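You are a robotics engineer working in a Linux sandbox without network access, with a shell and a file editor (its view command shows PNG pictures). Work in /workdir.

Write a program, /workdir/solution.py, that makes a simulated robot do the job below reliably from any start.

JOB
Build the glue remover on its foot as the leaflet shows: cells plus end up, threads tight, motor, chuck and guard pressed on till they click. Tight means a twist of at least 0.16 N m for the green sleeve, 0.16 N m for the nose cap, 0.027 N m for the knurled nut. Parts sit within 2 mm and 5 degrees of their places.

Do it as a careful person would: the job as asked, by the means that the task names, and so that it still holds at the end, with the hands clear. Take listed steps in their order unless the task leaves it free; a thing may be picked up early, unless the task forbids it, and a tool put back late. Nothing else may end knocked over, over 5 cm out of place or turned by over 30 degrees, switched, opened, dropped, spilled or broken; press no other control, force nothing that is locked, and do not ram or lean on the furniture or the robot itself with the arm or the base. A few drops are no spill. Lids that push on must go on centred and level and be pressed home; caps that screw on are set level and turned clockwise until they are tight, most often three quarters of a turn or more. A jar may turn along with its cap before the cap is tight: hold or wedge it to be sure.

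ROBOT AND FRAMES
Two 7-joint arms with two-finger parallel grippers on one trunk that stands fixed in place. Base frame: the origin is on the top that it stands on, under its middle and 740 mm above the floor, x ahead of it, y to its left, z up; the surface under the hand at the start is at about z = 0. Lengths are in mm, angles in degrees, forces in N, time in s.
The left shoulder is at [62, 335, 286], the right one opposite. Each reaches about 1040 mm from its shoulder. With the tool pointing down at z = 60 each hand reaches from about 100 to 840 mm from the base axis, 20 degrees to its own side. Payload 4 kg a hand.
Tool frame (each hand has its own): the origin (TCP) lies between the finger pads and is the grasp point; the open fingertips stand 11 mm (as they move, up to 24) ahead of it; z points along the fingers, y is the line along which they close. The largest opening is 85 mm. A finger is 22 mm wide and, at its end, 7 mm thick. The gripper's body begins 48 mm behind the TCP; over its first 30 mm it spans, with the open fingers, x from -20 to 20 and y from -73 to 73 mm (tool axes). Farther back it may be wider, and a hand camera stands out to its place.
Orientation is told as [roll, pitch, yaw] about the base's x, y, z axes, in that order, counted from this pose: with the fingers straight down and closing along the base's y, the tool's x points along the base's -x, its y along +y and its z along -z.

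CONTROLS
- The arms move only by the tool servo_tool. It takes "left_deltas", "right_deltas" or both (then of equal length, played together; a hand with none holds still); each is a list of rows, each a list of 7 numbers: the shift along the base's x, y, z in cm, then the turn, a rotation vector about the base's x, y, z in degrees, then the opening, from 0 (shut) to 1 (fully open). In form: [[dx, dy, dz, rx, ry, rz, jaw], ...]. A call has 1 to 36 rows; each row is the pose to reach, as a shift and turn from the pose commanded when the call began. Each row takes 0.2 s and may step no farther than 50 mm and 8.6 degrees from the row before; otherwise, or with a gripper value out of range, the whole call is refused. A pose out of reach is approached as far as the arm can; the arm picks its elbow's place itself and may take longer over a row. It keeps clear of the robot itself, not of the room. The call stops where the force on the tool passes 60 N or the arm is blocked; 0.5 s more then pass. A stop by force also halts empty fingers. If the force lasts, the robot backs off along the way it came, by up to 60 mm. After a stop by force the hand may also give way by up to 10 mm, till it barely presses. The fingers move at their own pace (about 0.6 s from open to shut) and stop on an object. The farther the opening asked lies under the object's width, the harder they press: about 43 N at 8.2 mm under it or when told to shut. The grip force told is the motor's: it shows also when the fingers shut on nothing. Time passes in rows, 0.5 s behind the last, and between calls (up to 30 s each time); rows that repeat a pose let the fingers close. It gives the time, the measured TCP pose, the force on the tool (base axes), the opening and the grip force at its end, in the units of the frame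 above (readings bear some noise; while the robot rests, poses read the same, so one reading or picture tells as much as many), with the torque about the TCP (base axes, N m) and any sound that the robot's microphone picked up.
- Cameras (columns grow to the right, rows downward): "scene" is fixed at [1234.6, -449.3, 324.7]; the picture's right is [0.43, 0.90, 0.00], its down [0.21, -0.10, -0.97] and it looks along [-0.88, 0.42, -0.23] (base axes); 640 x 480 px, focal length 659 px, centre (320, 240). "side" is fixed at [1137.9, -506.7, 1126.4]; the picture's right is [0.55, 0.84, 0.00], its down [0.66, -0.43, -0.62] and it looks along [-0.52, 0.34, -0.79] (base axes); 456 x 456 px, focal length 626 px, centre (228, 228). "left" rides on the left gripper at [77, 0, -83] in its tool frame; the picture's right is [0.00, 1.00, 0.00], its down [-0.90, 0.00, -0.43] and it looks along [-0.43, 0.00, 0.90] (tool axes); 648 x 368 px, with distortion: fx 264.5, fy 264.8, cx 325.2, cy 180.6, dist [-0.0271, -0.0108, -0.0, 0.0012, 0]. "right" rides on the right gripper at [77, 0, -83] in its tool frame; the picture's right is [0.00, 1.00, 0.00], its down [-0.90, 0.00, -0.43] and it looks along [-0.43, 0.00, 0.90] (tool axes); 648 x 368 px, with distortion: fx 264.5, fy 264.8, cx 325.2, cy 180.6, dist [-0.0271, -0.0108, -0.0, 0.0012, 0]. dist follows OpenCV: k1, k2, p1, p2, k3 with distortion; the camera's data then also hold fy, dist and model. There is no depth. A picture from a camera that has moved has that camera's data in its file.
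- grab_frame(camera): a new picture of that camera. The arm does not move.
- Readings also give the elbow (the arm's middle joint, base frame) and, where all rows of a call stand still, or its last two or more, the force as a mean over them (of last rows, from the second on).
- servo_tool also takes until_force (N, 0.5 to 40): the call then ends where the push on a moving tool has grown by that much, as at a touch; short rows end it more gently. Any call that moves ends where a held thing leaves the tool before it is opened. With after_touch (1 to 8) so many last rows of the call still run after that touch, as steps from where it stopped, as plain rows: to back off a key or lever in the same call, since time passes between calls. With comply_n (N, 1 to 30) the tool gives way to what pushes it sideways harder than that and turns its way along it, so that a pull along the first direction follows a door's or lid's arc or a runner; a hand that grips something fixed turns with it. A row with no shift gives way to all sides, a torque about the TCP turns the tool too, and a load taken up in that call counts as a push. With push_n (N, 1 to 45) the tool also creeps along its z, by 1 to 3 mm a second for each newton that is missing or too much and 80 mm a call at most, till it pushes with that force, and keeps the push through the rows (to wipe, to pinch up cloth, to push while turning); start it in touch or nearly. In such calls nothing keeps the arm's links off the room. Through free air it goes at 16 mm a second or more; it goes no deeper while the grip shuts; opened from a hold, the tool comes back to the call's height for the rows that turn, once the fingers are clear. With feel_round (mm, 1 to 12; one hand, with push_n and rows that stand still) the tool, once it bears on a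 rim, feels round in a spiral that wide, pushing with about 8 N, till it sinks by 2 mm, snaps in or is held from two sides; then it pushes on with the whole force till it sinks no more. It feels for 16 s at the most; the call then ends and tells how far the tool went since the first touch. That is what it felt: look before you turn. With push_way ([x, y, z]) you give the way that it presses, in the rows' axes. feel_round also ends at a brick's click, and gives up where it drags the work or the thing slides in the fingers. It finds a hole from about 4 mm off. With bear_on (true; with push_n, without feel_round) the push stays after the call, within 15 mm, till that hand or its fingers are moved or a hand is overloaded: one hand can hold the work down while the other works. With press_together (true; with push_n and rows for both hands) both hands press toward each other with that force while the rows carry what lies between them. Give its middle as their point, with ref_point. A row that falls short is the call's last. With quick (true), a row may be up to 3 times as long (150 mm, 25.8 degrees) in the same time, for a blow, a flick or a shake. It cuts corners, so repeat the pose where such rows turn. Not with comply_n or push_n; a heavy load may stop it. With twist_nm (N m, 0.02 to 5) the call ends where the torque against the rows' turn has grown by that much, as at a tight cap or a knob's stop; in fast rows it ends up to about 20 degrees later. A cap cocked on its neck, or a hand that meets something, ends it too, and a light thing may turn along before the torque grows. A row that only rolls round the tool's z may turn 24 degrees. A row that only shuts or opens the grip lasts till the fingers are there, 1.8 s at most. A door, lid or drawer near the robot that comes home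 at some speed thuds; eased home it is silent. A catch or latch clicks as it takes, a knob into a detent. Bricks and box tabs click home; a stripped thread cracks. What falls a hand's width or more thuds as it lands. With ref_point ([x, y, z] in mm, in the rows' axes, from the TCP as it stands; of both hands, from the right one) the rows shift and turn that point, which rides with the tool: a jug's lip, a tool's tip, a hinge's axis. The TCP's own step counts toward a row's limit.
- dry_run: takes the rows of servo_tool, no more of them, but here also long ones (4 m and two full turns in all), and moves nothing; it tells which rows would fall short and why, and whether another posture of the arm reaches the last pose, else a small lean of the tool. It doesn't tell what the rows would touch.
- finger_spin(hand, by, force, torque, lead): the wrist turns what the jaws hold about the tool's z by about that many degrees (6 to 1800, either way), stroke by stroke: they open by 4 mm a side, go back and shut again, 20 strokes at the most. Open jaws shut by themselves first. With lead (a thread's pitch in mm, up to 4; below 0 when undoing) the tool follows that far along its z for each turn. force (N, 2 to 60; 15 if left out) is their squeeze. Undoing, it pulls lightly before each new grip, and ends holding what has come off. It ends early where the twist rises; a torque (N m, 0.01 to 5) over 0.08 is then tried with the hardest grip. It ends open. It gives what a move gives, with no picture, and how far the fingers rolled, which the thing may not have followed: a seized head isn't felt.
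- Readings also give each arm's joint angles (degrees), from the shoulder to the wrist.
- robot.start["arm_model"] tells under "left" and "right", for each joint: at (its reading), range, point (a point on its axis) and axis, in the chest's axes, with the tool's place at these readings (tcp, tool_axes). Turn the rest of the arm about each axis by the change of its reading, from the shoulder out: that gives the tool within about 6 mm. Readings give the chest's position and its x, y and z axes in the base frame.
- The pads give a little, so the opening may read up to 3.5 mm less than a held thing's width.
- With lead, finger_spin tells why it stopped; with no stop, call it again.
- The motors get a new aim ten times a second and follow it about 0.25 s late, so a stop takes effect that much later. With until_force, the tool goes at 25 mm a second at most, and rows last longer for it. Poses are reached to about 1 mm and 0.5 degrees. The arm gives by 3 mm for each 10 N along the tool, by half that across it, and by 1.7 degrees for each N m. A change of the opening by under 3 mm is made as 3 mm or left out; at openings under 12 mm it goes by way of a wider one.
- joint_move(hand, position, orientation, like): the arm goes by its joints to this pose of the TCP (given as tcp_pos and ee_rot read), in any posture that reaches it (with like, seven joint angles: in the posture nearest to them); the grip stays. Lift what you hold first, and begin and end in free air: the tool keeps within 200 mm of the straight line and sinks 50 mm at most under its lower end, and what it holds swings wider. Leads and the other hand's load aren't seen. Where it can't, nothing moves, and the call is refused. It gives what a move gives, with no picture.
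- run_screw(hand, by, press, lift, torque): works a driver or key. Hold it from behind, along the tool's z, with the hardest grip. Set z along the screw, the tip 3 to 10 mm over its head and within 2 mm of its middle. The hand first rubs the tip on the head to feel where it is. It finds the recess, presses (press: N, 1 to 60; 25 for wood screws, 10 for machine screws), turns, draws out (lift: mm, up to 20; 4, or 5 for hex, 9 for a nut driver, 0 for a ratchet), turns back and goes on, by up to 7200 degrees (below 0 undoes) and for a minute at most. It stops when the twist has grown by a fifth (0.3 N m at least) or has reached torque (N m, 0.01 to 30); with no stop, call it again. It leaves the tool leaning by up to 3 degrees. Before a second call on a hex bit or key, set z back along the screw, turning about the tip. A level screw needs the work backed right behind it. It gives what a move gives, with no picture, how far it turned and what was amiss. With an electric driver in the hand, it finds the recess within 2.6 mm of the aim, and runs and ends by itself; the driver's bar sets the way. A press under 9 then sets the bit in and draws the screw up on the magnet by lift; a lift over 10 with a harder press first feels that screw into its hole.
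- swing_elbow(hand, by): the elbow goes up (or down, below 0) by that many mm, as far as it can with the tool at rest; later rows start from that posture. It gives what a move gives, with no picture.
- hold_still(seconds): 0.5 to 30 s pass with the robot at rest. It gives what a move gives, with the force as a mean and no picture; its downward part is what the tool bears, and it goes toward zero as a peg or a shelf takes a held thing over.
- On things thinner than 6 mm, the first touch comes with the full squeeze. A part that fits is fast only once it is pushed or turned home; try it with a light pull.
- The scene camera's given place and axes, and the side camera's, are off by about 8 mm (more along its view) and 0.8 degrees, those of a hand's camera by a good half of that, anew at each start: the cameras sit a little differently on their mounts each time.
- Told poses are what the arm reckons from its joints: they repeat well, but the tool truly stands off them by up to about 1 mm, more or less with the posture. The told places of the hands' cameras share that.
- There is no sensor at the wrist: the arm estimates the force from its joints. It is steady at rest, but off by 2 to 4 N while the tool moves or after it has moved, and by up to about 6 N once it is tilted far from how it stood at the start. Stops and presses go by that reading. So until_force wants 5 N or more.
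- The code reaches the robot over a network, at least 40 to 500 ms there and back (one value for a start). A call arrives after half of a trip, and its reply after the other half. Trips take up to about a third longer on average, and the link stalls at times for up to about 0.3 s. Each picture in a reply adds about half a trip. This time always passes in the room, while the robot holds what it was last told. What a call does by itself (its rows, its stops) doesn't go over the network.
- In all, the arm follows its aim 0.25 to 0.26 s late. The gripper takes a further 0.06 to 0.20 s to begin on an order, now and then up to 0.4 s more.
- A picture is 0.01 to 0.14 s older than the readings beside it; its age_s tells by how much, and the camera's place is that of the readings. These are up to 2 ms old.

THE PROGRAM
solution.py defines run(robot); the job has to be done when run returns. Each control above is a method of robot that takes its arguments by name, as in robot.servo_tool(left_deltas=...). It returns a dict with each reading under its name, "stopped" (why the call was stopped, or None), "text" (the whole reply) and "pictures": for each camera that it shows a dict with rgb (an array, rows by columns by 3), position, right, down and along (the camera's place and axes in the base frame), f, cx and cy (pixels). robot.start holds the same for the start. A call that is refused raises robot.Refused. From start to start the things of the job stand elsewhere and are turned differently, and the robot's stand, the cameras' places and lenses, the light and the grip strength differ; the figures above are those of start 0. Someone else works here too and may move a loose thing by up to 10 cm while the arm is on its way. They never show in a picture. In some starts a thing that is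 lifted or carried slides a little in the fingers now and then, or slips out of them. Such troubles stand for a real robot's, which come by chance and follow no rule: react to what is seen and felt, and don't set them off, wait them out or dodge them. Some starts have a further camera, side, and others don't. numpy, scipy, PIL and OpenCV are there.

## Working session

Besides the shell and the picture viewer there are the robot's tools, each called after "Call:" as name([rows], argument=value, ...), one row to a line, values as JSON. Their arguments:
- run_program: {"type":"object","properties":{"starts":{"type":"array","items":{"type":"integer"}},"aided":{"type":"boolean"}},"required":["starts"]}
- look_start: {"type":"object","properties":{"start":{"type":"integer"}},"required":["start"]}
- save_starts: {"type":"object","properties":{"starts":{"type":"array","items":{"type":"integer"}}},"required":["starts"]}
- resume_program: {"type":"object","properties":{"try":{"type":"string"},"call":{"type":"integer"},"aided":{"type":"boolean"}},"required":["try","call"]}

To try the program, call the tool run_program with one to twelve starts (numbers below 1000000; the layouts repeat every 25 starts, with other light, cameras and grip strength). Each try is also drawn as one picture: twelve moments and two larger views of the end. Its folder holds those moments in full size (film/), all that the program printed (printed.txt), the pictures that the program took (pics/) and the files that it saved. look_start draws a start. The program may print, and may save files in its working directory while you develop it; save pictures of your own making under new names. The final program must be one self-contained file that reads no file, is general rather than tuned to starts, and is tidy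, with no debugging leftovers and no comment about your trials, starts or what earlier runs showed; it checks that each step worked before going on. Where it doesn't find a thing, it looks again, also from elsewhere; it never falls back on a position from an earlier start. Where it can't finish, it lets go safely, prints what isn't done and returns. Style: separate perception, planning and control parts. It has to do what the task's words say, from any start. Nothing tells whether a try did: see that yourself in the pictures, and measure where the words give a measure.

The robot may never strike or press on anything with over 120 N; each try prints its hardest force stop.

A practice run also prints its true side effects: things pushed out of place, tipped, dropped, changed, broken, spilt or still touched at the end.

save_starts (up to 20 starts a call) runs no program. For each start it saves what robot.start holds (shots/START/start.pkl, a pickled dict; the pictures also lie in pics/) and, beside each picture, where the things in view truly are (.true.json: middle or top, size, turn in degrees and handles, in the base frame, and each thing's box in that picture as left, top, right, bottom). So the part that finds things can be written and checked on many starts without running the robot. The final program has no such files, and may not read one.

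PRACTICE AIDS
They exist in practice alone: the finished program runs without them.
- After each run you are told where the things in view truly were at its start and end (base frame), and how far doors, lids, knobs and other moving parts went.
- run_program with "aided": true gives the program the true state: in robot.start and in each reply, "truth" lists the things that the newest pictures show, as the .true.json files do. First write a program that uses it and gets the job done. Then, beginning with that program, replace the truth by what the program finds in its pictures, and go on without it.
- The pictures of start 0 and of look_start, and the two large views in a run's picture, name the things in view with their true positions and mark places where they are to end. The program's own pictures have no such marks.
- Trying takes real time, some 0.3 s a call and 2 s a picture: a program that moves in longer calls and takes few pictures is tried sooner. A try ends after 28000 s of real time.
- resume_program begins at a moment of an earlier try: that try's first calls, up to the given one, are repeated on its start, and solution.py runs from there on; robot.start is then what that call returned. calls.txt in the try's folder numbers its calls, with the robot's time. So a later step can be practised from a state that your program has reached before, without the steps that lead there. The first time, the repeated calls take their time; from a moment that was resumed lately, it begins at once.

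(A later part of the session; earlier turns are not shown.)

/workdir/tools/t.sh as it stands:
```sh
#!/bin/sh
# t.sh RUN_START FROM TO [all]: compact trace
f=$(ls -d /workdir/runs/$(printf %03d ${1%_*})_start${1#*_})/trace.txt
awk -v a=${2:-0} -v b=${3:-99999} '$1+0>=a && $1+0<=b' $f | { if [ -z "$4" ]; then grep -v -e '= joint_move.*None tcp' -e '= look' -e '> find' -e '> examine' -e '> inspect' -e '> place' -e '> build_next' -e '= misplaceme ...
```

Call:
run_program(starts=[148,149,150,151,152,153,154,155,156,157,158,159])

```text
start 148: the program ran to its end; ended at 1780 s after 654 calls; force stops 0; side effects: none; picture: runs/061_start148/film.png
truly, at the start (base frame, mm): purple cell middle [343.0, -39.0, 18.0], turned -89.0 degrees; purple cell middle [285.0, -97.0, 18.0], turned 155.0 degrees; contact bridge middle [434.0, -237.0, 8.0], turned -172.0 degrees; round board middle [610.0, -129.0, 27.0], turned 9.0 degrees; motor cup middle [415.0, -82.0, 8.0], turned 168.0 degrees; steel rod middle [767.0, -103.0, 28.0], turned 9.0 degrees; silver motor middle [521.0, -184.0, 14.0], turned -99.0 degrees; green sleeve middle [242.0, 102.0, 23.0], turned -35.0 degrees; nose cap middle [604.0, 79.0, 10.0], turned 52.0 degrees; brass chuck middle [754.0, -4.0, 6.0], turned 172.0 degrees; knurled nut middle [567.0, 8.0, 6.0], turned 135.0 degrees; rod guard middle [659.0, -29.0, 10.0], turned -56.0 degrees; leaflet middle [407.0, 275.0, 133.0], turned -3.0 degrees; parts block middle [684.0, -117.0, 13.0], turned 9.0 degrees
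truly, at the end (base frame, mm): purple cell middle [510.0, -35.0, 36.0], turned -134.0 degrees; purple cell middle [491.0, -35.0, 36.0], turned 130.0 degrees; contact bridge middle [500.0, -35.0, 57.0], turned 180.0 degrees; round board middle [500.0, -35.0, 59.0], turned 1.0 degrees; motor cup middle [500.0, -35.0, 66.0], turned -178.0 degrees; silver motor middle [500.0, -35.0, 95.0], turned -96.0 degrees; green sleeve middle [500.0, -35.0, 61.0], turned 121.0 degrees; nose cap middle [500.0, -35.0, 104.0], turned 24.0 degrees; brass chuck middle [500.0, -35.0, 126.0], turned -88.0 degrees; knurled nut middle [500.0, -35.0, 136.0], turned 102.0 degrees; rod guard middle [500.0, -35.0, 145.0], turned -175.0 degrees
[654] The glue remover is built.
clock 1780 calls 654 cpu 204

start 149: the program ran to its end; ended at 2648 s after 1007 calls; force stops 0; side effects: none; picture: runs/061_start149/film.png
truly, at the start (base frame, mm): purple cell middle [270.0, 244.0, 18.0], turned 96.0 degrees; purple cell middle [475.0, 361.0, 18.0], turned -138.0 degrees; contact bridge middle [443.0, 135.0, 8.0], turned -76.0 degrees; round board middle [252.0, 16.0, 27.0], turned -92.0 degrees; motor cup middle [455.0, 530.0, 8.0], turned 21.0 degrees; steel rod middle [246.0, -144.0, 28.0], turned -92.0 degrees; silver motor middle [207.0, 100.0, 14.0], turned 116.0 degrees; green sleeve middle [249.0, 354.0, 23.0], turned -132.0 degrees; nose cap middle [411.0, 251.0, 10.0], turned 170.0 degrees; brass chuck middle [233.0, -204.0, 6.0], turned -146.0 degrees; knurled nut middle [267.0, 94.0, 6.0], turned -160.0 degrees; rod guard middle [397.0, -190.0, 10.0], turned 139.0 degrees; leaflet middle [613.0, 234.0, 133.0], turned -88.0 degrees; parts block middle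 [248.0, -59.0, 13.0], turned -92.0 degrees
truly, at the end (base frame, mm): purple cell middle [315.0, 140.0, 36.0], turned 67.0 degrees; purple cell middle [315.0, 160.0, 36.0], turned -126.0 degrees; contact bridge middle [315.0, 150.0, 57.0], turned -90.0 degrees; round board middle [315.0, 151.0, 59.0], turned -90.0 degrees; motor cup middle [315.0, 150.0, 66.0], turned -89.0 degrees; silver motor middle [315.0, 150.0, 95.0], turned -97.0 degrees; green sleeve middle [315.0, 150.0, 61.0], turned -29.0 degrees; nose cap middle [315.0, 150.0, 104.0], turned -179.0 degrees; brass chuck middle [315.0, 150.0, 126.0], turned -78.0 degrees; knurled nut middle [315.0, 150.0, 136.0], turned 116.0 degrees; rod guard middle [315.0, 150.0, 145.0], turned -150.0 degrees
[133] Setback: the contact bridge has slid in the fingers and has to be taken anew
[575] Setback: the brass chuck can't be brought to its seat
[715] Setback: the right arm was stopped on its way: stopped (right hand): the held thing left the tool; the commanded pose is now the measured one
[716] While putting a part away: the steel rod slipped out of the fingers
[762] Setback: the right arm was stopped on its way: stopped (right hand): the held thing left the tool; the commanded pose is now the measured one
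[763] While putting a part away: the steel rod slipped out of the fingers
[837] Setback: the right arm was stopped on its way: stopped (right hand): the held thing left the tool; the commanded pose is now the measured one
[838] While putting a part away: the steel rod slipped out of the fingers
[1007] The glue remover is built.
clock 2648 calls 1007 cpu 553

start 150: the program ran to its end; ended at 1879 s after 741 calls; force stops 0; side effects: none; picture: runs/061_start150/film.png
truly, at the start (base frame, mm): purple cell middle [349.0, 24.0, 18.0], turned -151.0 degrees; purple cell middle [306.0, -209.0, 18.0], turned 15.0 degrees; contact bridge middle [88.0, 158.0, 8.0], turned 36.0 degrees; round board middle [549.0, -14.0, 27.0], turned -11.0 degrees; motor cup middle [152.0, -142.0, 8.0], turned -91.0 degrees; steel rod middle [706.0, -43.0, 28.0], turned -11.0 degrees; silver motor middle [424.0, -105.0, 14.0], turned -158.0 degrees; green sleeve middle [218.0, -68.0, 23.0], turned -100.0 degrees; nose cap middle [317.0, 134.0, 10.0], turned -33.0 degrees; brass chuck middle [749.0, -109.0, 6.0], turned 58.0 degrees; knurled nut middle [332.0, 71.0, 6.0], turned 109.0 degrees; rod guard middle [446.0, 48.0, 10.0], turned -21.0 degrees; leaflet middle [426.0, 291.0, 133.0], turned 2.0 degrees; parts block middle [623.0, -28.0, 13.0], turned -11.0 degrees
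truly, at the end (base frame, mm): purple cell middle [409.0, -35.0, 36.0], turned -141.0 degrees; purple cell middle [391.0, -35.0, 36.0], turned 39.0 degrees; contact bridge middle [400.0, -35.0, 57.0], turned 0.0 degrees; round board middle [400.0, -35.0, 59.0], turned 0.0 degrees; motor cup middle [400.0, -35.0, 66.0], turned -179.0 degrees; silver motor middle [400.0, -35.0, 95.0], turned 102.0 degrees; green sleeve middle [400.0, -35.0, 61.0], turned 22.0 degrees; nose cap middle [400.0, -35.0, 104.0], turned -60.0 degrees; brass chuck middle [400.0, -35.0, 126.0], turned -87.0 degrees; knurled nut middle [400.0, -35.0, 136.0], turned 69.0 degrees; rod guard middle [400.0, -35.0, 145.0], turned 57.0 degrees
[252] Setback: the motor has slid in the fingers and has to be taken anew
[284] Setback: the motor slipped out of the fingers
[308] Setback: the right arm was stopped on its way: stopped (right hand): the held thing left the tool; the commanded pose is now the measured one
[309] While putting a part away: the motor slipped out of the fingers
[741] The glue remover is built.
clock 1879 calls 741 cpu 238

start 151: the program ran to its end; ended at 1749 s after 580 calls; force stops 0; side effects: none; picture: runs/061_start151/film.png
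truly, at the start (base frame, mm): purple cell middle [383.0, 14.0, 18.0], turned 110.0 degrees; purple cell middle [272.0, -119.0, 18.0], turned 180.0 degrees; contact bridge middle [271.0, 97.0, 8.0], turned 97.0 degrees; round board middle [618.0, -25.0, 27.0], turned -4.0 degrees; motor cup middle [164.0, -41.0, 8.0], turned 1.0 degrees; steel rod middle [778.0, -34.0, 28.0], turned -4.0 degrees; silver motor middle [311.0, -15.0, 14.0], turned 174.0 degrees; green sleeve middle [515.0, -157.0, 23.0], turned 111.0 degrees; nose cap middle [629.0, 101.0, 10.0], turned -157.0 degrees; brass chuck middle [731.0, -122.0, 6.0], turned 68.0 degrees; knurled nut middle [620.0, -127.0, 6.0], turned -35.0 degrees; rod guard middle [682.0, -148.0, 10.0], turned 167.0 degrees; leaflet middle [603.0, 275.0, 133.0], turned 6.0 degrees
truly, at the end (base frame, mm): purple cell middle [510.0, -35.0, 36.0], turned 100.0 degrees; purple cell middle [490.0, -35.0, 36.0], turned -66.0 degrees; contact bridge middle [500.0, -35.0, 57.0], turned 1.0 degrees; round board middle [500.0, -35.0, 59.0], turned 2.0 degrees; motor cup middle [500.0, -34.0, 66.0], turned 3.0 degrees; silver motor middle [500.0, -34.0, 95.0], turned 4.0 degrees; green sleeve middle [500.0, -35.0, 61.0], turned -60.0 degrees; nose cap middle [500.0, -35.0, 104.0], turned -148.0 degrees; brass chuck middle [500.0, -34.0, 126.0], turned -120.0 degrees; knurled nut middle [500.0, -34.0, 136.0], turned -72.0 degrees; rod guard middle [500.0, -35.0, 145.0], turned -150.0 degrees
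[202] Setback: the right arm was stopped on its way: stopped (right hand): the held thing left the tool; the commanded pose is now the measured one
[203] While putting a part away: the motor slipped out of the fingers
[580] The glue remover is built.
clock 1748 calls 580 cpu 162

start 152: the program ran to its end; ended at 1761 s after 630 calls; force stops 0; side effects: none; picture: runs/061_start152/film.png
truly, at the start (base frame, mm): purple cell middle [402.0, -129.0, 18.0], turned 99.0 degrees; purple cell middle [165.0, -38.0, 18.0], turned -143.0 degrees; contact bridge middle [468.0, 75.0, 8.0], turned 134.0 degrees; round board middle [644.0, -23.0, 27.0], turned -5.0 degrees; motor cup middle [175.0, 101.0, 8.0], turned 144.0 degrees; steel rod middle [803.0, -36.0, 28.0], turned -5.0 degrees; silver motor middle [591.0, 95.0, 14.0], turned -25.0 degrees; green sleeve middle [337.0, -33.0, 23.0], turned -11.0 degrees; nose cap middle [587.0, -256.0, 10.0], turned -84.0 degrees; brass chuck middle [540.0, -165.0, 6.0], turned -144.0 degrees; knurled nut middle [798.0, -147.0, 6.0], turned 139.0 degrees; rod guard middle [551.0, 17.0, 10.0], turned 82.0 degrees; leaflet middle [604.0, 247.0, 133.0], turned 1.0 degrees; parts block middle [719.0, -29.0, 13.0], turned -5.0 degrees
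truly, at the end (base frame, mm): purple cell middle [509.0, -35.0, 36.0], turned 120.0 degrees; purple cell middle [490.0, -35.0, 36.0], turned -172.0 degrees; contact bridge middle [500.0, -35.0, 57.0], turned -179.0 degrees; round board middle [500.0, -35.0, 59.0], turned 0.0 degrees; motor cup middle [500.0, -35.0, 66.0], turned -177.0 degrees; silver motor middle [500.0, -35.0, 95.0], turned -60.0 degrees; green sleeve middle [500.0, -35.0, 61.0], turned -176.0 degrees; nose cap middle [500.0, -35.0, 104.0], turned -67.0 degrees; brass chuck middle [500.0, -35.0, 126.0], turned 157.0 degrees; knurled nut middle [500.0, -35.0, 136.0], turned 112.0 degrees; rod guard middle [500.0, -35.0, 145.0], turned 61.0 degrees
[358] Setback: the nose cap is no longer where it was
[630] The glue remover is built.
clock 1760 calls 630 cpu 181

start 153: the program ran to its end; ended at 1951 s after 708 calls; force stops 0; side effects: none; picture: runs/061_start153/film.png
truly, at the start (base frame, mm): purple cell middle [660.0, -120.0, 18.0], turned 106.0 degrees; purple cell middle [704.0, -54.0, 18.0], turned -143.0 degrees; contact bridge middle [772.0, -176.0, 8.0], turned -32.0 degrees; round board middle [506.0, 92.0, 27.0], turned -180.0 degrees; motor cup middle [788.0, -23.0, 8.0], turned 80.0 degrees; steel rod middle [346.0, 92.0, 28.0], turned 180.0 degrees; silver motor middle [600.0, -68.0, 14.0], turned -144.0 degrees; green sleeve middle [709.0, 291.0, 23.0], turned -121.0 degrees; nose cap middle [705.0, 112.0, 10.0], turned 105.0 degrees; brass chuck middle [334.0, 23.0, 6.0], turned 160.0 degrees; knurled nut middle [423.0, 68.0, 22.0], turned -169.0 degrees; rod guard middle [508.0, 9.0, 10.0], turned -73.0 degrees; leaflet middle [483.0,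 -269.0, 133.0], turned 174.0 degrees; parts block middle [431.0, 92.0, 13.0], turned -180.0 degrees
truly, at the end (base frame, mm): purple cell middle [590.0, 35.0, 36.0], turned 130.0 degrees; purple cell middle [610.0, 35.0, 36.0], turned -148.0 degrees; contact bridge middle [600.0, 35.0, 57.0], turned 1.0 degrees; round board middle [600.0, 35.0, 59.0], turned -178.0 degrees; motor cup middle [600.0, 35.0, 66.0], turned 0.0 degrees; silver motor middle [600.0, 35.0, 95.0], turned 86.0 degrees; green sleeve middle [600.0, 35.0, 61.0], turned 154.0 degrees; nose cap middle [600.0, 35.0, 104.0], turned 98.0 degrees; brass chuck middle [600.0, 35.0, 126.0], turned 56.0 degrees; knurled nut middle [600.0, 35.0, 136.0], turned 160.0 degrees; rod guard middle [600.0, 35.0, 145.0], turned 57.0 degrees
[210] Setback: the left arm was stopped on its way: stopped (left hand): the held thing left the tool; the commanded pose is now the measured one
[211] While putting a part away: the round board slipped out of the fingers
[708] The glue remover is built.
clock 1951 calls 708 cpu 207

start 154: the program ran to its end; ended at 2126 s after 744 calls; force stops 0; side effects: none; picture: runs/061_start154/film.png
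truly, at the start (base frame, mm): purple cell middle [341.0, 93.0, 18.0], turned -68.0 degrees; purple cell middle [372.0, -203.0, 18.0], turned 77.0 degrees; contact bridge middle [514.0, 45.0, 8.0], turned 102.0 degrees; round board middle [514.0, -177.0, 27.0], turned 17.0 degrees; motor cup middle [423.0, 80.0, 8.0], turned -99.0 degrees; steel rod middle [667.0, -129.0, 28.0], turned 17.0 degrees; silver motor middle [371.0, -38.0, 14.0], turned -48.0 degrees; green sleeve middle [242.0, 27.0, 23.0], turned -69.0 degrees; nose cap middle [364.0, -136.0, 10.0], turned -105.0 degrees; brass chuck middle [569.0, -27.0, 6.0], turned 6.0 degrees; knurled nut middle [741.0, -9.0, 6.0], turned -138.0 degrees; rod guard middle [792.0, -9.0, 10.0], turned -23.0 degrees; leaflet middle [510.0, 265.0, 133.0], turned 6.0 degrees; parts block middle [586.0, -155.0, 13.0], turned 17.0 degrees
truly, at the end (base frame, mm): purple cell middle [510.0, -35.0, 36.0], turned -73.0 degrees; purple cell middle [491.0, -35.0, 36.0], turned 92.0 degrees; contact bridge middle [500.0, -35.0, 57.0], turned -179.0 degrees; round board middle [500.0, -35.0, 59.0], turned 1.0 degrees; motor cup middle [500.0, -34.0, 66.0], turned -180.0 degrees; silver motor middle [500.0, -34.0, 95.0], turned 146.0 degrees; green sleeve middle [500.0, -35.0, 61.0], turned -179.0 degrees; nose cap middle [500.0, -35.0, 104.0], turned -115.0 degrees; brass chuck middle [500.0, -34.0, 126.0], turned 138.0 degrees; knurled nut middle [500.0, -34.0, 136.0], turned -151.0 degrees; rod guard middle [500.0, -35.0, 145.0], turned 74.0 degrees
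[650] Setback: the rod guard has slid in the fingers and has to be taken anew
[744] The glue remover is built.
clock 2125 calls 744 cpu 214

start 155: the program ran to its end; ended at 1522 s after 576 calls; force stops 0; side effects: none; picture: runs/061_start155/film.png
truly, at the start (base frame, mm): purple cell middle [597.0, -86.0, 18.0], turned 113.0 degrees; purple cell middle [253.0, -35.0, 18.0], turned -62.0 degrees; contact bridge middle [401.0, -84.0, 8.0], turned 103.0 degrees; round board middle [646.0, 16.0, 27.0], turned -5.0 degrees; motor cup middle [662.0, 99.0, 8.0], turned -9.0 degrees; steel rod middle [805.0, 3.0, 28.0], turned -5.0 degrees; silver motor middle [485.0, -98.0, 14.0], turned 20.0 degrees; green sleeve middle [274.0, 85.0, 23.0], turned -174.0 degrees; nose cap middle [721.0, -184.0, 10.0], turned 21.0 degrees; brass chuck middle [533.0, 79.0, 6.0], turned -11.0 degrees; knurled nut middle [683.0, 82.0, 6.0], turned 61.0 degrees; rod guard middle [821.0, -183.0, 10.0], turned 101.0 degrees; leaflet middle [421.0, 254.0, 133.0], turned -3.0 degrees; parts block middle [721.0, 9.0, 13.0], turned -5.0 degrees
truly, at the end (base frame, mm): purple cell middle [490.0, -35.0, 36.0], turned 132.0 degrees; purple cell middle [510.0, -35.0, 36.0], turned -46.0 degrees; contact bridge middle [500.0, -35.0, 57.0], turned -180.0 degrees; round board middle [500.0, -35.0, 59.0], turned 1.0 degrees; motor cup middle [500.0, -35.0, 66.0], turned 2.0 degrees; silver motor middle [500.0, -35.0, 95.0], turned 109.0 degrees; green sleeve middle [500.0, -35.0, 61.0], turned -119.0 degrees; nose cap middle [500.0, -35.0, 104.0], turned 43.0 degrees; brass chuck middle [500.0, -35.0, 126.0], turned -79.0 degrees; knurled nut middle [500.0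, -35.0, 136.0], turned 11.0 degrees; rod guard middle [500.0, -35.0, 145.0], turned -153.0 degrees
[576] The glue remover is built.
clock 1522 calls 576 cpu 189

start 156: the program ran to its end; ended at 1692 s after 644 calls; force stops 0; side effects: none; picture: runs/061_start156/film.png
truly, at the start (base frame, mm): purple cell middle [389.0, -147.0, 18.0], turned 77.0 degrees; purple cell middle [230.0, -132.0, 18.0], turned -7.0 degrees; contact bridge middle [448.0, 133.0, 8.0], turned -47.0 degrees; round board middle [635.0, -73.0, 27.0], turned -27.0 degrees; motor cup middle [459.0, -156.0, 8.0], turned -58.0 degrees; steel rod middle [778.0, -145.0, 28.0], turned -27.0 degrees; silver motor middle [290.0, -73.0, 14.0], turned 48.0 degrees; green sleeve middle [231.0, -253.0, 23.0], turned -176.0 degrees; nose cap middle [555.0, 30.0, 10.0], turned 91.0 degrees; brass chuck middle [751.0, -84.0, 6.0], turned 15.0 degrees; knurled nut middle [496.0, -184.0, 6.0], turned 168.0 degrees; rod guard middle [480.0, 39.0, 10.0], turned -150.0 degrees; leaflet middle [590.0, 315.0, 133.0], turned 3.0 degrees; parts block middle [702.0, -107.0, 13.0], turned -27.0 degrees
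truly, at the end (base frame, mm): purple cell middle [510.0, -35.0, 36.0], turned 68.0 degrees; purple cell middle [490.0, -35.0, 36.0], turned -12.0 degrees; contact bridge middle [500.0, -35.0, 57.0], turned 1.0 degrees; round board middle [500.0, -35.0, 59.0], turned 2.0 degrees; motor cup middle [500.0, -35.0, 66.0], turned 3.0 degrees; silver motor middle [500.0, -35.0, 95.0], turned -60.0 degrees; green sleeve middle [500.0, -35.0, 61.0], turned 173.0 degrees; nose cap middle [500.0, -35.0, 104.0], turned 100.0 degrees; brass chuck middle [500.0, -35.0, 126.0], turned 138.0 degrees; knurled nut middle [500.0, -35.0, 136.0], turned -164.0 degrees; rod guard middle [500.0, -35.0, 145.0], turned 179.0 degrees
[644] The glue remover is built.
clock 1692 calls 644 cpu 229

start 157: the program ran to its end; ended at 2082 s after 811 calls; force stops 0; side effects: none; picture: runs/061_start157/film.png
truly, at the start (base frame, mm): purple cell middle [410.0, -62.0, 18.0], turned 116.0 degrees; purple cell middle [456.0, 177.0, 18.0], turned 45.0 degrees; contact bridge middle [257.0, 26.0, 8.0], turned 144.0 degrees; round board middle [221.0, -57.0, 27.0], turned -87.0 degrees; motor cup middle [394.0, 338.0, 8.0], turned 23.0 degrees; steel rod middle [229.0, -216.0, 28.0], turned -87.0 degrees; silver motor middle [321.0, 153.0, 14.0], turned -14.0 degrees; green sleeve middle [258.0, 235.0, 23.0], turned -83.0 degrees; nose cap middle [304.0, -279.0, 10.0], turned -175.0 degrees; brass chuck middle [190.0, -232.0, 6.0], turned 77.0 degrees; knurled nut middle [381.0, -252.0, 6.0], turned -179.0 degrees; rod guard middle [365.0, 43.0, 10.0], turned -177.0 degrees; leaflet middle [620.0, 147.0, 133.0], turned -85.0 degrees; parts block middle [224.0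, -132.0, 13.0], turned -87.0 degrees
truly, at the end (base frame, mm): purple cell middle [315.0, 41.0, 36.0], turned 140.0 degrees; purple cell middle [315.0, 60.0, 36.0], turned 62.0 degrees; contact bridge middle [315.0, 50.0, 57.0], turned 91.0 degrees; round board middle [315.0, 50.0, 59.0], turned -89.0 degrees; motor cup middle [315.0, 50.0, 66.0], turned 89.0 degrees; silver motor middle [315.0, 50.0, 95.0], turned -142.0 degrees; green sleeve middle [315.0, 50.0, 61.0], turned -60.0 degrees; nose cap middle [315.0, 50.0, 104.0], turned -108.0 degrees; brass chuck middle [315.0, 50.0, 126.0], turned -124.0 degrees; knurled nut middle [315.0, 50.0, 136.0], turned 160.0 degrees; rod guard middle [315.0, 50.0, 145.0], turned 96.0 degrees
[131] Setback: the right arm was stopped on its way: stopped (right hand): the held thing left the tool; the commanded pose is now the measured one
[132] While putting a part away: the contact bridge slipped out of the fingers
[273] Setback: the right arm was stopped on its way: stopped (right hand): the held thing left the tool; the commanded pose is now the measured one
[274] While putting a part away: the motor slipped out of the fingers
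[433] Setback: the nose cap has slid in the fingers and has to be taken anew
[531] Setback: the fingers met something above the brass chuck
[751] Setback: the rod guard has slid in the fingers and has to be taken anew
[753] While putting a part away: the right arm was stopped on its way: stopped (right hand): the held thing left the tool; the commanded pose is now the measured one
[754] While putting a part away: the rod guard slipped out of the fingers
[811] The glue remover is built.
clock 2082 calls 811 cpu 326

start 158: the program ran to its end; ended at 1975 s after 704 calls; force stops 0; side effects: none; picture: runs/061_start158/film.png
truly, at the start (base frame, mm): purple cell middle [546.0, 48.0, 18.0], turned 25.0 degrees; purple cell middle [457.0, -257.0, 18.0], turned -24.0 degrees; contact bridge middle [301.0, -242.0, 8.0], turned -172.0 degrees; round board middle [580.0, -200.0, 27.0], turned 11.0 degrees; motor cup middle [158.0, 169.0, 8.0], turned -93.0 degrees; steel rod middle [737.0, -168.0, 28.0], turned 11.0 degrees; silver motor middle [611.0, 85.0, 14.0], turned 129.0 degrees; green sleeve middle [159.0, -41.0, 23.0], turned -73.0 degrees; nose cap middle [481.0, 120.0, 10.0], turned -136.0 degrees; brass chuck middle [589.0, -37.0, 6.0], turned -92.0 degrees; knurled nut middle [455.0, 51.0, 6.0], turned -134.0 degrees; rod guard middle [447.0, -108.0, 10.0], turned -46.0 degrees; leaflet middle [467.0, 310.0, 133.0], turned -4.0 degrees; parts block middle [653.0, -185.0, 13.0], turned 11.0 degrees
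truly, at the end (base frame, mm): purple cell middle [509.0, -35.0, 36.0], turned 13.0 degrees; purple cell middle [490.0, -35.0, 36.0], turned 2.0 degrees; contact bridge middle [500.0, -35.0, 57.0], turned -180.0 degrees; round board middle [500.0, -34.0, 59.0], turned -179.0 degrees; motor cup middle [500.0, -34.0, 66.0], turned -180.0 degrees; silver motor middle [500.0, -34.0, 95.0], turned -68.0 degrees; green sleeve middle [500.0, -35.0, 61.0], turned 177.0 degrees; nose cap middle [500.0, -35.0, 104.0], turned -162.0 degrees; brass chuck middle [500.0, -34.0, 126.0], turned 147.0 degrees; knurled nut middle [500.0, -34.0, 136.0], turned -166.0 degrees; rod guard middle [500.0, -35.0, 145.0], turned 90.0 degrees
[196] Setback: the right arm was stopped on its way: stopped (right hand): the held thing left the tool; the commanded pose is now the measured one
[197] While putting a part away: the round board slipped out of the fingers
[704] The glue remover is built.
clock 1975 calls 704 cpu 214

start 159: the program ran to its end; ended at 2022 s after 712 calls; force stops 0; side effects: none; picture: runs/061_start159/film.png
truly, at the start (base frame, mm): purple cell middle [661.0, -37.0, 18.0], turned 170.0 degrees; purple cell middle [781.0, 226.0, 18.0], turned -28.0 degrees; contact bridge middle [642.0, -148.0, 8.0], turned -34.0 degrees; round board middle [437.0, 37.0, 27.0], turned 170.0 degrees; motor cup middle [788.0, 62.0, 8.0], turned 46.0 degrees; steel rod middle [280.0, 64.0, 28.0], turned 170.0 degrees; silver motor middle [768.0, -114.0, 14.0], turned 84.0 degrees; green sleeve middle [682.0, 176.0, 23.0], turned -67.0 degrees; nose cap middle [491.0, 275.0, 10.0], turned -39.0 degrees; brass chuck middle [653.0, 82.0, 6.0], turned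 74.0 degrees; knurled nut middle [555.0, -65.0, 6.0], turned -1.0 degrees; rod guard middle [539.0, -21.0, 10.0], turned -85.0 degrees; parts block middle [363.0, 50.0, 13.0], turned 170.0 degrees; leaflet middle [655.0, -318.0, 133.0], turned 176.0 degrees
truly, at the end (base frame, mm): purple cell middle [609.0, 35.0, 36.0], turned 175.0 degrees; purple cell middle [590.0, 35.0, 36.0], turned -33.0 degrees; contact bridge middle [600.0, 35.0, 57.0], turned 1.0 degrees; round board middle [600.0, 35.0, 59.0], turned -178.0 degrees; motor cup middle [600.0, 35.0, 66.0], turned 3.0 degrees; silver motor middle [600.0, 35.0, 95.0], turned -144.0 degrees; green sleeve middle [600.0, 35.0, 61.0], turned 151.0 degrees; nose cap middle [600.0, 35.0, 104.0], turned -68.0 degrees; brass chuck middle [600.0, 35.0, 126.0], turned 112.0 degrees; knurled nut middle [600.0, 35.0, 136.0], turned -25.0 degrees; rod guard middle [600.0, 35.0, 145.0], turned 113.0 degrees
[334] Setback: the motor hasn't clicked home
[643] Setback: the left arm was stopped on its way: stopped (left hand): the held thing left the tool; the commanded pose is now the measured one
[644] While putting a part away: the rod guard slipped out of the fingers
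[712] The glue remover is built.
clock 2022 calls 712 cpu 222
```

```bash
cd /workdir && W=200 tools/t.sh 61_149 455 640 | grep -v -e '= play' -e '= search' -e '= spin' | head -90
```

```text
 455 1205 = fit_gripped(brass chuck,(244.3,-196.5,6.0)/ax[-0.83,-0.558,0.0]/y-146.3,[2]) -> (9.6,-0.1,19.4)/ax[-0.965,-0.0,0.261]/y0.6 
 457 1208 < take held (9.6,-0.1,19.4)/ax[-0.965,-0.0,0.261]/y0.6 planned (10.0,0.0,19.8)/ax[-0.966,-0.0,0.259]/y-0.0 
 457 1208 > set_down((195.6,294.1,6.0)/ax[-0.866,0.5,0.0]/y60.0,[71.23,54.13,0.64,63.46,-17.55,60.69,-92.45],25.50)
 461 1216 = fit_held(brass chuck,(9.6,-0.1,19.4)/ax[-0.965,-0.0,0.261]/y0.6) -> (9.6,-0.1,19.4)/ax[-0.965,-0.0,0.261]/y0.6 
 471 1235 = identify(brass chuck,[2],(197.3,295.6,6.0)/ax[-0.87,0.493,0.0]/y150.3) -> (0.54,(197.3,295.6,6.0)/ax[-0.87,0.493,0.0]/y150.4,0.26) [2.4s]
 471 1235 < examine -> True (197.3,295.6,6.0)/ax[-0.87,0.493,0.0]/y150.4 [4.0s]
 471 1235 = plan_toward_seat(brass chuck,[2],0.60,False) False [20.5s]
 471 1235 > take(brass chuck,Carry(2.24 right w11.5 open[25.5,25.5] grasp(-21.7,-0.0,4.5)/ax[0.966,0.0,0.259]/y0.0 goal(195.6,294.1,6.0)/ax[-0.866,0.5,0.0]/y60.0 above[71,54,1,63,-17,61,-92] over[71,5
 479 1274 = fit_gripped(brass chuck,(197.2,295.7,6.1)/ax[-0.87,0.494,-0.0]/y-29.6,[0]) -> (10.5,0.1,19.7)/ax[-0.965,-0.0,0.261]/y0.6 
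 481 1277 < take held (10.5,0.1,19.7)/ax[-0.965,-0.0,0.261]/y0.6 planned (10.0,0.0,19.8)/ax[-0.966,-0.0,0.259]/y-0.0 
 481 1277 > set_down((195.6,294.1,6.0)/ax[-0.866,0.5,0.0]/y60.0,[71.23,54.13,0.64,63.46,-17.55,60.69,-92.45],25.50)
 483 1278 = fit_held(brass chuck,(10.5,0.1,19.7)/ax[-0.965,-0.0,0.261]/y0.6) -> (10.5,0.1,19.7)/ax[-0.965,-0.0,0.261]/y0.6 
 493 1296 = identify(brass chuck,[2],(195.9,294.3,6.0)/ax[-0.856,0.517,0.0]/y148.1) -> (0.54,(195.9,294.3,6.0)/ax[-0.856,0.517,0.0]/y149.2,0.26) [3.0s]
 493 1296 < examine -> True (195.9,294.3,6.0)/ax[-0.856,0.517,0.0]/y149.2 [4.5s]
 493 1296 = plan_toward_seat(brass chuck,[2],0.60,False) False [23.7s]
 493 1296 > take(brass chuck,Carry(2.27 right w11.5 open[25.5,25.5] grasp(-21.7,0.0,4.5)/ax[0.966,-0.0,0.259]/y-0.0 goal(195.6,294.1,6.0)/ax[-0.866,0.5,0.0]/y-120.0 above[71,54,1,64,-18,60,-93] over[7
 501 1337 = fit_gripped(brass chuck,(196.0,294.6,6.1)/ax[-0.861,0.508,-0.0]/y-30.3,[0]) -> (9.8,-0.0,19.3)/ax[-0.966,0.0,0.26]/y0.6 
 503 1341 < take held (9.8,-0.0,19.3)/ax[-0.966,0.0,0.26]/y0.6 planned (10.0,-0.0,19.8)/ax[-0.966,-0.0,0.259]/y0.0 
 503 1341 > set_down((195.6,294.1,6.0)/ax[-0.866,0.5,0.0]/y-120.0,[71.23,54.13,0.64,63.46,-17.55,60.69,-92.45],25.50)
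 505 1342 = fit_held(brass chuck,(9.8,-0.0,19.3)/ax[-0.966,0.0,0.26]/y0.6) -> (9.8,-0.0,19.3)/ax[-0.966,0.0,0.26]/y0.6 
 515 1360 = identify(brass chuck,[2],(195.4,293.7,6.0)/ax[-0.856,0.517,-0.0]/y-32.1) -> (0.56,(195.4,293.7,6.0)/ax[-0.856,0.517,-0.0]/y-31.1,0.28) 
 515 1360 < examine -> True (195.4,293.7,6.0)/ax[-0.856,0.517,-0.0]/y-31.1 [2.0s]
 515 1360 = plan_toward_seat(brass chuck,[2],0.60,False) False [19.8s]
 515 1360 > take(brass chuck,Carry(2.28 right w11.5 open[25.5,25.5] grasp(-21.7,-0.0,4.5)/ax[0.966,0.0,0.259]/y0.0 goal(195.6,294.1,6.0)/ax[-0.866,0.5,0.0]/y60.0 above[71,54,1,64,-18,60,-93] over[71,5
 523 1395 = fit_gripped(brass chuck,(195.7,294.1,6.1)/ax[-0.854,0.52,-0.0]/y-31.3,[0]) -> (10.3,0.1,19.9)/ax[-0.966,-0.0,0.26]/y-0.1 
 525 1398 < take held (10.3,0.1,19.9)/ax[-0.966,-0.0,0.26]/y-0.1 planned (10.0,-0.0,19.8)/ax[-0.966,-0.0,0.259]/y-0.0 
 525 1398 > set_down((195.6,294.1,6.0)/ax[-0.866,0.5,0.0]/y60.0,[71.23,54.13,0.64,63.46,-17.55,60.69,-92.45],25.50)
 527 1399 = fit_held(brass chuck,(10.3,0.1,19.9)/ax[-0.966,-0.0,0.26]/y-0.1) -> (10.3,0.1,19.9)/ax[-0.966,-0.0,0.26]/y-0.1 
 537 1416 = identify(brass chuck,[2],(195.6,294.4,6.0)/ax[-0.862,0.507,-0.0]/y-30.7) -> (0.55,(195.6,294.4,6.0)/ax[-0.862,0.507,-0.0]/y-30.2,0.27) [2.2s]
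 537 1416 < examine -> True (195.6,294.4,6.0)/ax[-0.862,0.507,-0.0]/y-30.2 [3.4s]
 537 1416 = plan_toward_seat(brass chuck,[2],0.60,False) False [21.9s]
 537 1416 > take(brass chuck,Carry(2.29 right w11.5 open[25.5,25.5] grasp(-21.7,-0.0,4.5)/ax[0.966,0.0,0.259]/y0.0 goal(195.6,294.1,6.0)/ax[-0.866,0.5,0.0]/y60.0 above[71,54,1,64,-18,61,-93] over[71,5
 545 1455 = fit_gripped(brass chuck,(196.0,294.3,6.1)/ax[-0.864,0.503,-0.0]/y-30.0,[0]) -> (9.7,0.2,19.5)/ax[-0.966,-0.0,0.26]/y0.1 
 547 1459 < take held (9.7,0.2,19.5)/ax[-0.966,-0.0,0.26]/y0.1 planned (10.0,0.0,19.8)/ax[-0.966,-0.0,0.259]/y-0.0 
 547 1459 > set_down((195.6,294.1,6.0)/ax[-0.866,0.5,0.0]/y60.0,[71.23,54.13,0.64,63.46,-17.55,60.69,-92.45],25.50)
 549 1460 = fit_held(brass chuck,(9.7,0.2,19.5)/ax[-0.966,-0.0,0.26]/y0.1) -> (9.7,0.2,19.5)/ax[-0.966,-0.0,0.26]/y0.1 
 559 1477 = identify(brass chuck,[2],(195.5,294.3,6.0)/ax[-0.87,0.493,-0.0]/y-29.3) -> (0.49,(195.5,294.3,6.0)/ax[-0.87,0.493,-0.0]/y-29.5,0.21) [2.2s]
 559 1477 < examine -> True (195.5,294.3,6.0)/ax[-0.87,0.493,-0.0]/y-29.5 [3.4s]
 559 1477 = plan_toward_seat(brass chuck,[2],0.60,False) False [18.8s]
 559 1477 > take(brass chuck,Carry(2.30 right w11.5 open[25.5,25.5] grasp(-21.7,-0.0,4.5)/ax[0.966,0.0,0.259]/y0.0 goal(195.6,294.1,6.0)/ax[-0.866,0.5,0.0]/y60.0 above[71,54,1,63,-18,61,-92] over[71,5
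 567 1514 = fit_gripped(brass chuck,(195.6,294.6,6.1)/ax[-0.869,0.494,-0.0]/y-29.6,[0]) -> (9.8,0.1,20.1)/ax[-0.966,0.0,0.259]/y-0.3 
 569 1518 < take held (9.8,0.1,20.1)/ax[-0.966,0.0,0.259]/y-0.3 planned (10.0,0.0,19.8)/ax[-0.966,-0.0,0.259]/y-0.0 
 569 1518 > set_down((195.6,294.1,6.0)/ax[-0.866,0.5,0.0]/y60.0,[71.23,54.13,0.64,63.46,-17.55,60.69,-92.45],25.50)
 571 1518 = fit_held(brass chuck,(9.8,0.1,20.1)/ax[-0.966,0.0,0.259]/y-0.3) -> (9.8,0.1,20.1)/ax[-0.966,0.0,0.259]/y-0.3 
 575 1528 PRINT Setback: the brass chuck can't be brought to its seat
 575 1528 > recover()
 575 1528 ===== brass chuck
 575 1528 > review()
 581 1536 = identify(brass chuck,[2],(195.9,293.8,6.0)/ax[-0.875,0.485,-0.0]/y-28.7) -> (0.55,(195.9,293.8,6.0)/ax[-0.874,0.485,-0.0]/y-28.5,0.26) [3.5s]
 581 1536 < examine -> True (195.9,293.8,6.0)/ax[-0.874,0.485,-0.0]/y-28.5 [5.2s]
 581 1536 = plan_toward_seat(brass chuck,[2],0.60,True) False [25.3s]
 581 1536 > take(brass chuck,Carry(2.28 right w11.5 open[25.5,25.5] grasp(-21.7,-0.0,4.5)/ax[0.966,0.0,0.259]/y0.0 goal(195.6,294.1,6.0)/ax[-0.866,0.5,0.0]/y60.0 above[71,54,1,63,-18,61,-92] over[71,5
 589 1580 = fit_gripped(brass chuck,(195.7,294.2,6.1)/ax[-0.872,0.49,-0.0]/y-27.1,[0]) -> (10.0,0.0,20.3)/ax[-0.966,0.0,0.257]/y0.0 
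 591 1584 < take held (10.0,0.0,20.3)/ax[-0.966,0.0,0.257]/y0.0 planned (10.0,-0.0,19.8)/ax[-0.966,-0.0,0.259]/y-0.0 
 591 1584 > set_down((195.6,294.1,6.0)/ax[-0.866,0.5,0.0]/y60.0,[71.23,54.13,0.64,63.46,-17.55,60.69,-92.45],25.50)
 593 1584 = fit_held(brass chuck,(10.0,0.0,20.3)/ax[-0.966,0.0,0.257]/y0.0) -> (10.0,0.0,20.3)/ax[-0.966,0.0,0.257]/y0.0 
 603 1602 = identify(brass chuck,[2],(195.5,294.5,6.0)/ax[-0.863,0.504,-0.0]/y-29.7) -> (0.55,(195.5,294.5,6.0)/ax[-0.863,0.505,-0.0]/y-29.8,0.26) [2.6s]
 603 1602 < examine -> True (195.5,294.5,6.0)/ax[-0.863,0.505,-0.0]/y-29.8 [4.4s]
 603 1602 = plan_toward_seat(brass chuck,[2],0.60,False) False [26.1s]
 603 1602 > take(brass chuck,Carry(2.30 right w11.5 open[25.5,25.5] grasp(-21.7,-0.0,4.5)/ax[0.966,0.0,0.259]/y0.0 goal(195.6,294.1,6.0)/ax[-0.866,0.5,0.0]/y60.0 above[71,54,1,63,-18,61,-93] over[71,5
 611 1646 = fit_gripped(brass chuck,(196.0,294.4,6.0)/ax[-0.864,0.504,-0.0]/y-30.1,[0]) -> (9.8,0.1,19.5)/ax[-0.966,-0.0,0.257]/y-0.2 
 613 1649 < take held (9.8,0.1,19.5)/ax[-0.966,-0.0,0.257]/y-0.2 planned (10.0,-0.0,19.8)/ax[-0.966,-0.0,0.259]/y-0.0 
 613 1649 > set_down((195.6,294.1,6.0)/ax[-0.866,0.5,0.0]/y60.0,[71.23,54.13,0.64,63.46,-17.55,60.69,-92.45],25.50)
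 615 1650 = fit_held(brass chuck,(9.8,0.1,19.5)/ax[-0.966,-0.0,0.257]/y-0.2) -> (9.8,0.1,19.5)/ax[-0.966,-0.0,0.257]/y-0.2 
 625 1668 = identify(brass chuck,[2],(195.2,294.2,6.0)/ax[-0.874,0.486,0.0]/y150.9) -> (0.53,(195.2,294.2,6.0)/ax[-0.874,0.487,0.0]/y150.8,0.25) [2.6s]
 625 1668 < examine -> True (195.2,294.2,6.0)/ax[-0.874,0.487,0.0]/y150.8 [4.4s]
 625 1668 = plan_toward_seat(brass chuck,[2],0.60,False) False [23.3s]
 625 1668 > take(brass chuck,Carry(2.17 right w11.5 open[25.5,25.5] grasp(-21.7,-0.0,4.5)/ax[0.966,0.0,0.259]/y0.0 goal(196.2,134.1,6.0)/ax[-0.866,0.5,0.0]/y60.0 above[71,54,1,63,-18,61,-92] over[66,3
 633 1711 = fit_gripped(brass chuck,(195.5,294.9,6.1)/ax[-0.873,0.488,-0.0]/y-29.3,[0]) -> (9.5,0.1,20.1)/ax[-0.966,-0.0,0.258]/y-0.7 
 635 1714 < take held (9.5,0.1,20.1)/ax[-0.966,-0.0,0.258]/y-0.7 planned (10.0,-0.0,19.8)/ax[-0.966,-0.0,0.259]/y-0.0 
 635 1714 > set_down((196.2,134.1,6.0)/ax[-0.866,0.5,0.0]/y60.0,[66.0,37.85,2.27,99.52,-23.87,44.08,-76.75],25.50)
 638 1718 = fit_held(brass chuck,(9.5,0.1,20.1)/ax[-0.966,-0.0,0.258]/y-0.7) -> (9.5,0.1,20.1)/ax[-0.966,-0.0,0.258]/y-0.7 
```

```bash
cd /workdir && W=170 tools/t.sh 61_159 300 365 | head -80
```

```text
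 300 799 = play([5]) tcp(587.1,26.4,119.6) F[3.8,-1.9,6.6] w42.1 
 300 799 > sits(motor,67,3.70)
 301 801 = play([3]) tcp(586.8,26.5,154.9) F[2.3,-1.5,7.1] w42.1 
 302 803 = play([3],85.00) tcp(587.2,26.1,154.8) F[2.2,-1.7,6.9] w84.6 
 308 818 = measure(motor,[2],[66.0,68.5,71.0]) -> (0.48,(600.5,35.1,68.4)/ax[0.007,-0.007,1.0]/y180.0) 
 308 818 < inspect -> True (-0.1,-0.3,68.1)/ax[-0.007,0.007,1.0]/y0.0 
 308 818 < sits -> True 
 308 818 > click(motor)
 308 818 > _stand_over(motor,37.60,14.00,14.00,40)
 308 818 = plan_stand([12],49.54,[2],40) -> (5,[28.51,47.86,0.02,56.9,-0.02,75.25,1.51]) 
 311 832 = play([3],14.00) tcp(600.8,34.8,179.0) F[-0.3,0.2,-0.6] w14.4 
 313 836 = play([9],uf=9) tcp(600.7,34.7,134.0) F[1.1,0.4,0.9] w14.4 
 313 836 < _stand_over -> (600.9,34.6,128.7)/ax[0.0,0.0,-1.0]/y-29.8 
 314 838 = play([12],uf=5) -> TOUCH10 tcp(601.7,34.4,129.7) F[2.2,0.4,1.7] w14.4 
 315 840 = play([3]) tcp(601.1,34.5,129.8) F[2.9,-0.4,3.1] w14.4 
 316 841 = play([3]) tcp(601.5,34.5,129.7) F[1.5,-0.5,6.0] w14.4 
 317 842 = play([3]) tcp(601.7,34.2,129.4) F[2.1,0.4,8.7] w14.4 
 318 844 = play([3]) tcp(601.6,34.3,129.4) F[2.5,0.3,10.4] w14.4 
 319 845 = play([3]) tcp(601.5,34.4,129.3) F[1.8,0.8,13.1] w14.4 
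 320 847 = play([3]) tcp(601.5,34.5,129.2) F[1.9,0.5,15.6] w14.4 
 321 848 = play([3]) tcp(601.2,34.2,129.2) F[2.2,1.1,16.8] w14.4 
 322 850 = play([3]) tcp(601.7,34.1,129.1) F[1.2,1.0,19.6] w14.4 
 323 851 = play([3]) tcp(601.4,34.0,129.0) F[1.4,1.2,22.3] w14.4 
 324 852 = play([3]) tcp(601.5,34.3,129.0) F[0.9,1.1,24.3] w14.8 
 325 854 = play([3]) tcp(601.5,34.2,128.9) F[0.8,1.9,26.9] w14.8 
 326 855 = play([3]) tcp(601.3,34.2,128.6) F[0.3,1.5,29.0] w14.8 
 327 856 = play([3]) tcp(601.3,34.3,128.1) F[-0.1,0.8,30.4] w14.8 snap 
 328 859 = play([10]) tcp(600.7,34.9,159.0) F[1.6,-0.5,-0.3] w14.4 
 328 859 < click -> 29.50 
 328 859 > sits(motor,66,2.50)
 329 861 = play([3],85.00) tcp(601.5,34.4,158.9) F[1.0,0.8,-0.2] w85.0 
 334 872 = measure(motor,[2],[66.0,68.5,71.0]) -> (0.43,(601.7,34.5,67.3)/ax[-0.043,-0.002,0.999]/y-179.8) 
 334 872 < inspect -> True (-1.7,-0.1,67.0)/ax[0.043,0.002,0.999]/y-0.0 
 334 872 < sits -> False 
 334 872 PRINT Setback: the motor hasn't clicked home
 334 872 > recover()
 334 872 ===== motor
 334 872 > review()
 334 872 > verify(motor)
 334 872 > sits(motor,67,3.70)
 338 879 = measure(motor,[2],[66.0,68.5,71.0]) -> (0.42,(600.7,34.3,66.3)/ax[-0.006,0.004,1.0]/y-179.8) 
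 338 879 < inspect -> True (-0.7,0.1,65.9)/ax[0.006,-0.004,1.0]/y0.0 
 338 879 < sits -> True 
 338 879 < verify -> True 
 338 879 > sits(motor,66,2.50)
 342 886 = measure(motor,[2],[66.0,68.5,71.0]) -> (0.45,(601.4,34.7,67.2)/ax[-0.03,-0.008,1.0]/y-179.8) 
 342 886 < inspect -> True (-1.4,-0.3,66.9)/ax[0.03,0.008,1.0]/y-0.0 
 342 886 < sits -> True 
 342 886 ===== green sleeve
 349 904 = search(green sleeve,[2],(667.2,210.9,23.3)/ax[0.385,-0.923,-0.0]/y111.1,0.33) -> 0.60 (667.4,211.3,23.3)/ax[0.399,-0.917,-0.0]/y114.2 
 349 904 = identify(green sleeve,[2],(667.4,211.3,23.3)/ax[0.399,-0.917,-0.0]/y114.2) -> (0.60,(667.4,211.3,23.3)/ax[0.399,-0.917,-0.0]/y113.6,0.06) 
 352 911 = search(green sleeve,[3],(667.4,211.3,23.3)/ax[0.399,-0.917,-0.0]/y113.6,0.33) -> 0.62 (667.3,211.2,23.3)/ax[0.395,-0.919,0.0]/y-73.0 
 352 911 = identify(green sleeve,[3],(667.3,211.2,23.3)/ax[0.395,-0.919,0.0]/y-73.0) -> (0.62,(667.3,211.2,23.3)/ax[0.395,-0.919,0.0]/y-67.0,0.06) 
 352 911 < examine -> True (667.3,211.2,23.3)/ax[0.395,-0.919,0.0]/y-67.0 [4.5s]
 352 911 = plan_toward_seat(green sleeve,[2],0.60,True) True [3.2s]
 352 911 > take(green sleeve,Carry(3.85 left w46.1 open[60.1,60.1] grasp(-13.1,-0.0,32.4)/ax[0.978,0.0,-0.208]/y0.0 goal(600.0,34.4,27.3)/up/y-29.8 above[18,63,0,42,9,83,
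 356 931 = play([3],60.10) tcp(680.6,182.0,95.9) F[0.4,1.7,0.1] w60.5 
 357 934 = play([8],uf=9) tcp(680.3,181.7,57.7) F[-0.6,2.1,-0.1] w60.5 
 359 937 = play([8],uf=7) tcp(680.0,181.6,35.9) F[0.2,0.7,1.1] w60.5 
 360 939 = play([3],0) tcp(680.2,181.6,36.4) F[0.5,0.1,0.4] w46.4 
 361 939 = fit_gripped(green sleeve,(667.5,210.8,23.3)/ax[0.393,-0.92,-0.0]/y113.1,[0]) -> (-28.6,-0.1,19.4)/ax[0.978,-0.002,-0.209]/y-0.7 
 362 941 = play([4]) tcp(680.3,181.1,44.5) F[0.7,0.9,0.2] w46.4 
 363 943 = play([5]) tcp(680.4,181.1,96.5) F[0.7,1.0,-1.5] w46.4 
 363 943 < take held (-28.6,-0.1,19.4)/ax[0.978,-0.002,-0.209]/y-0.7 planned (-29.0,0.0,19.6)/ax[0.978,0.0,-0.208]/y0.0 
 363 943 > insert()
```

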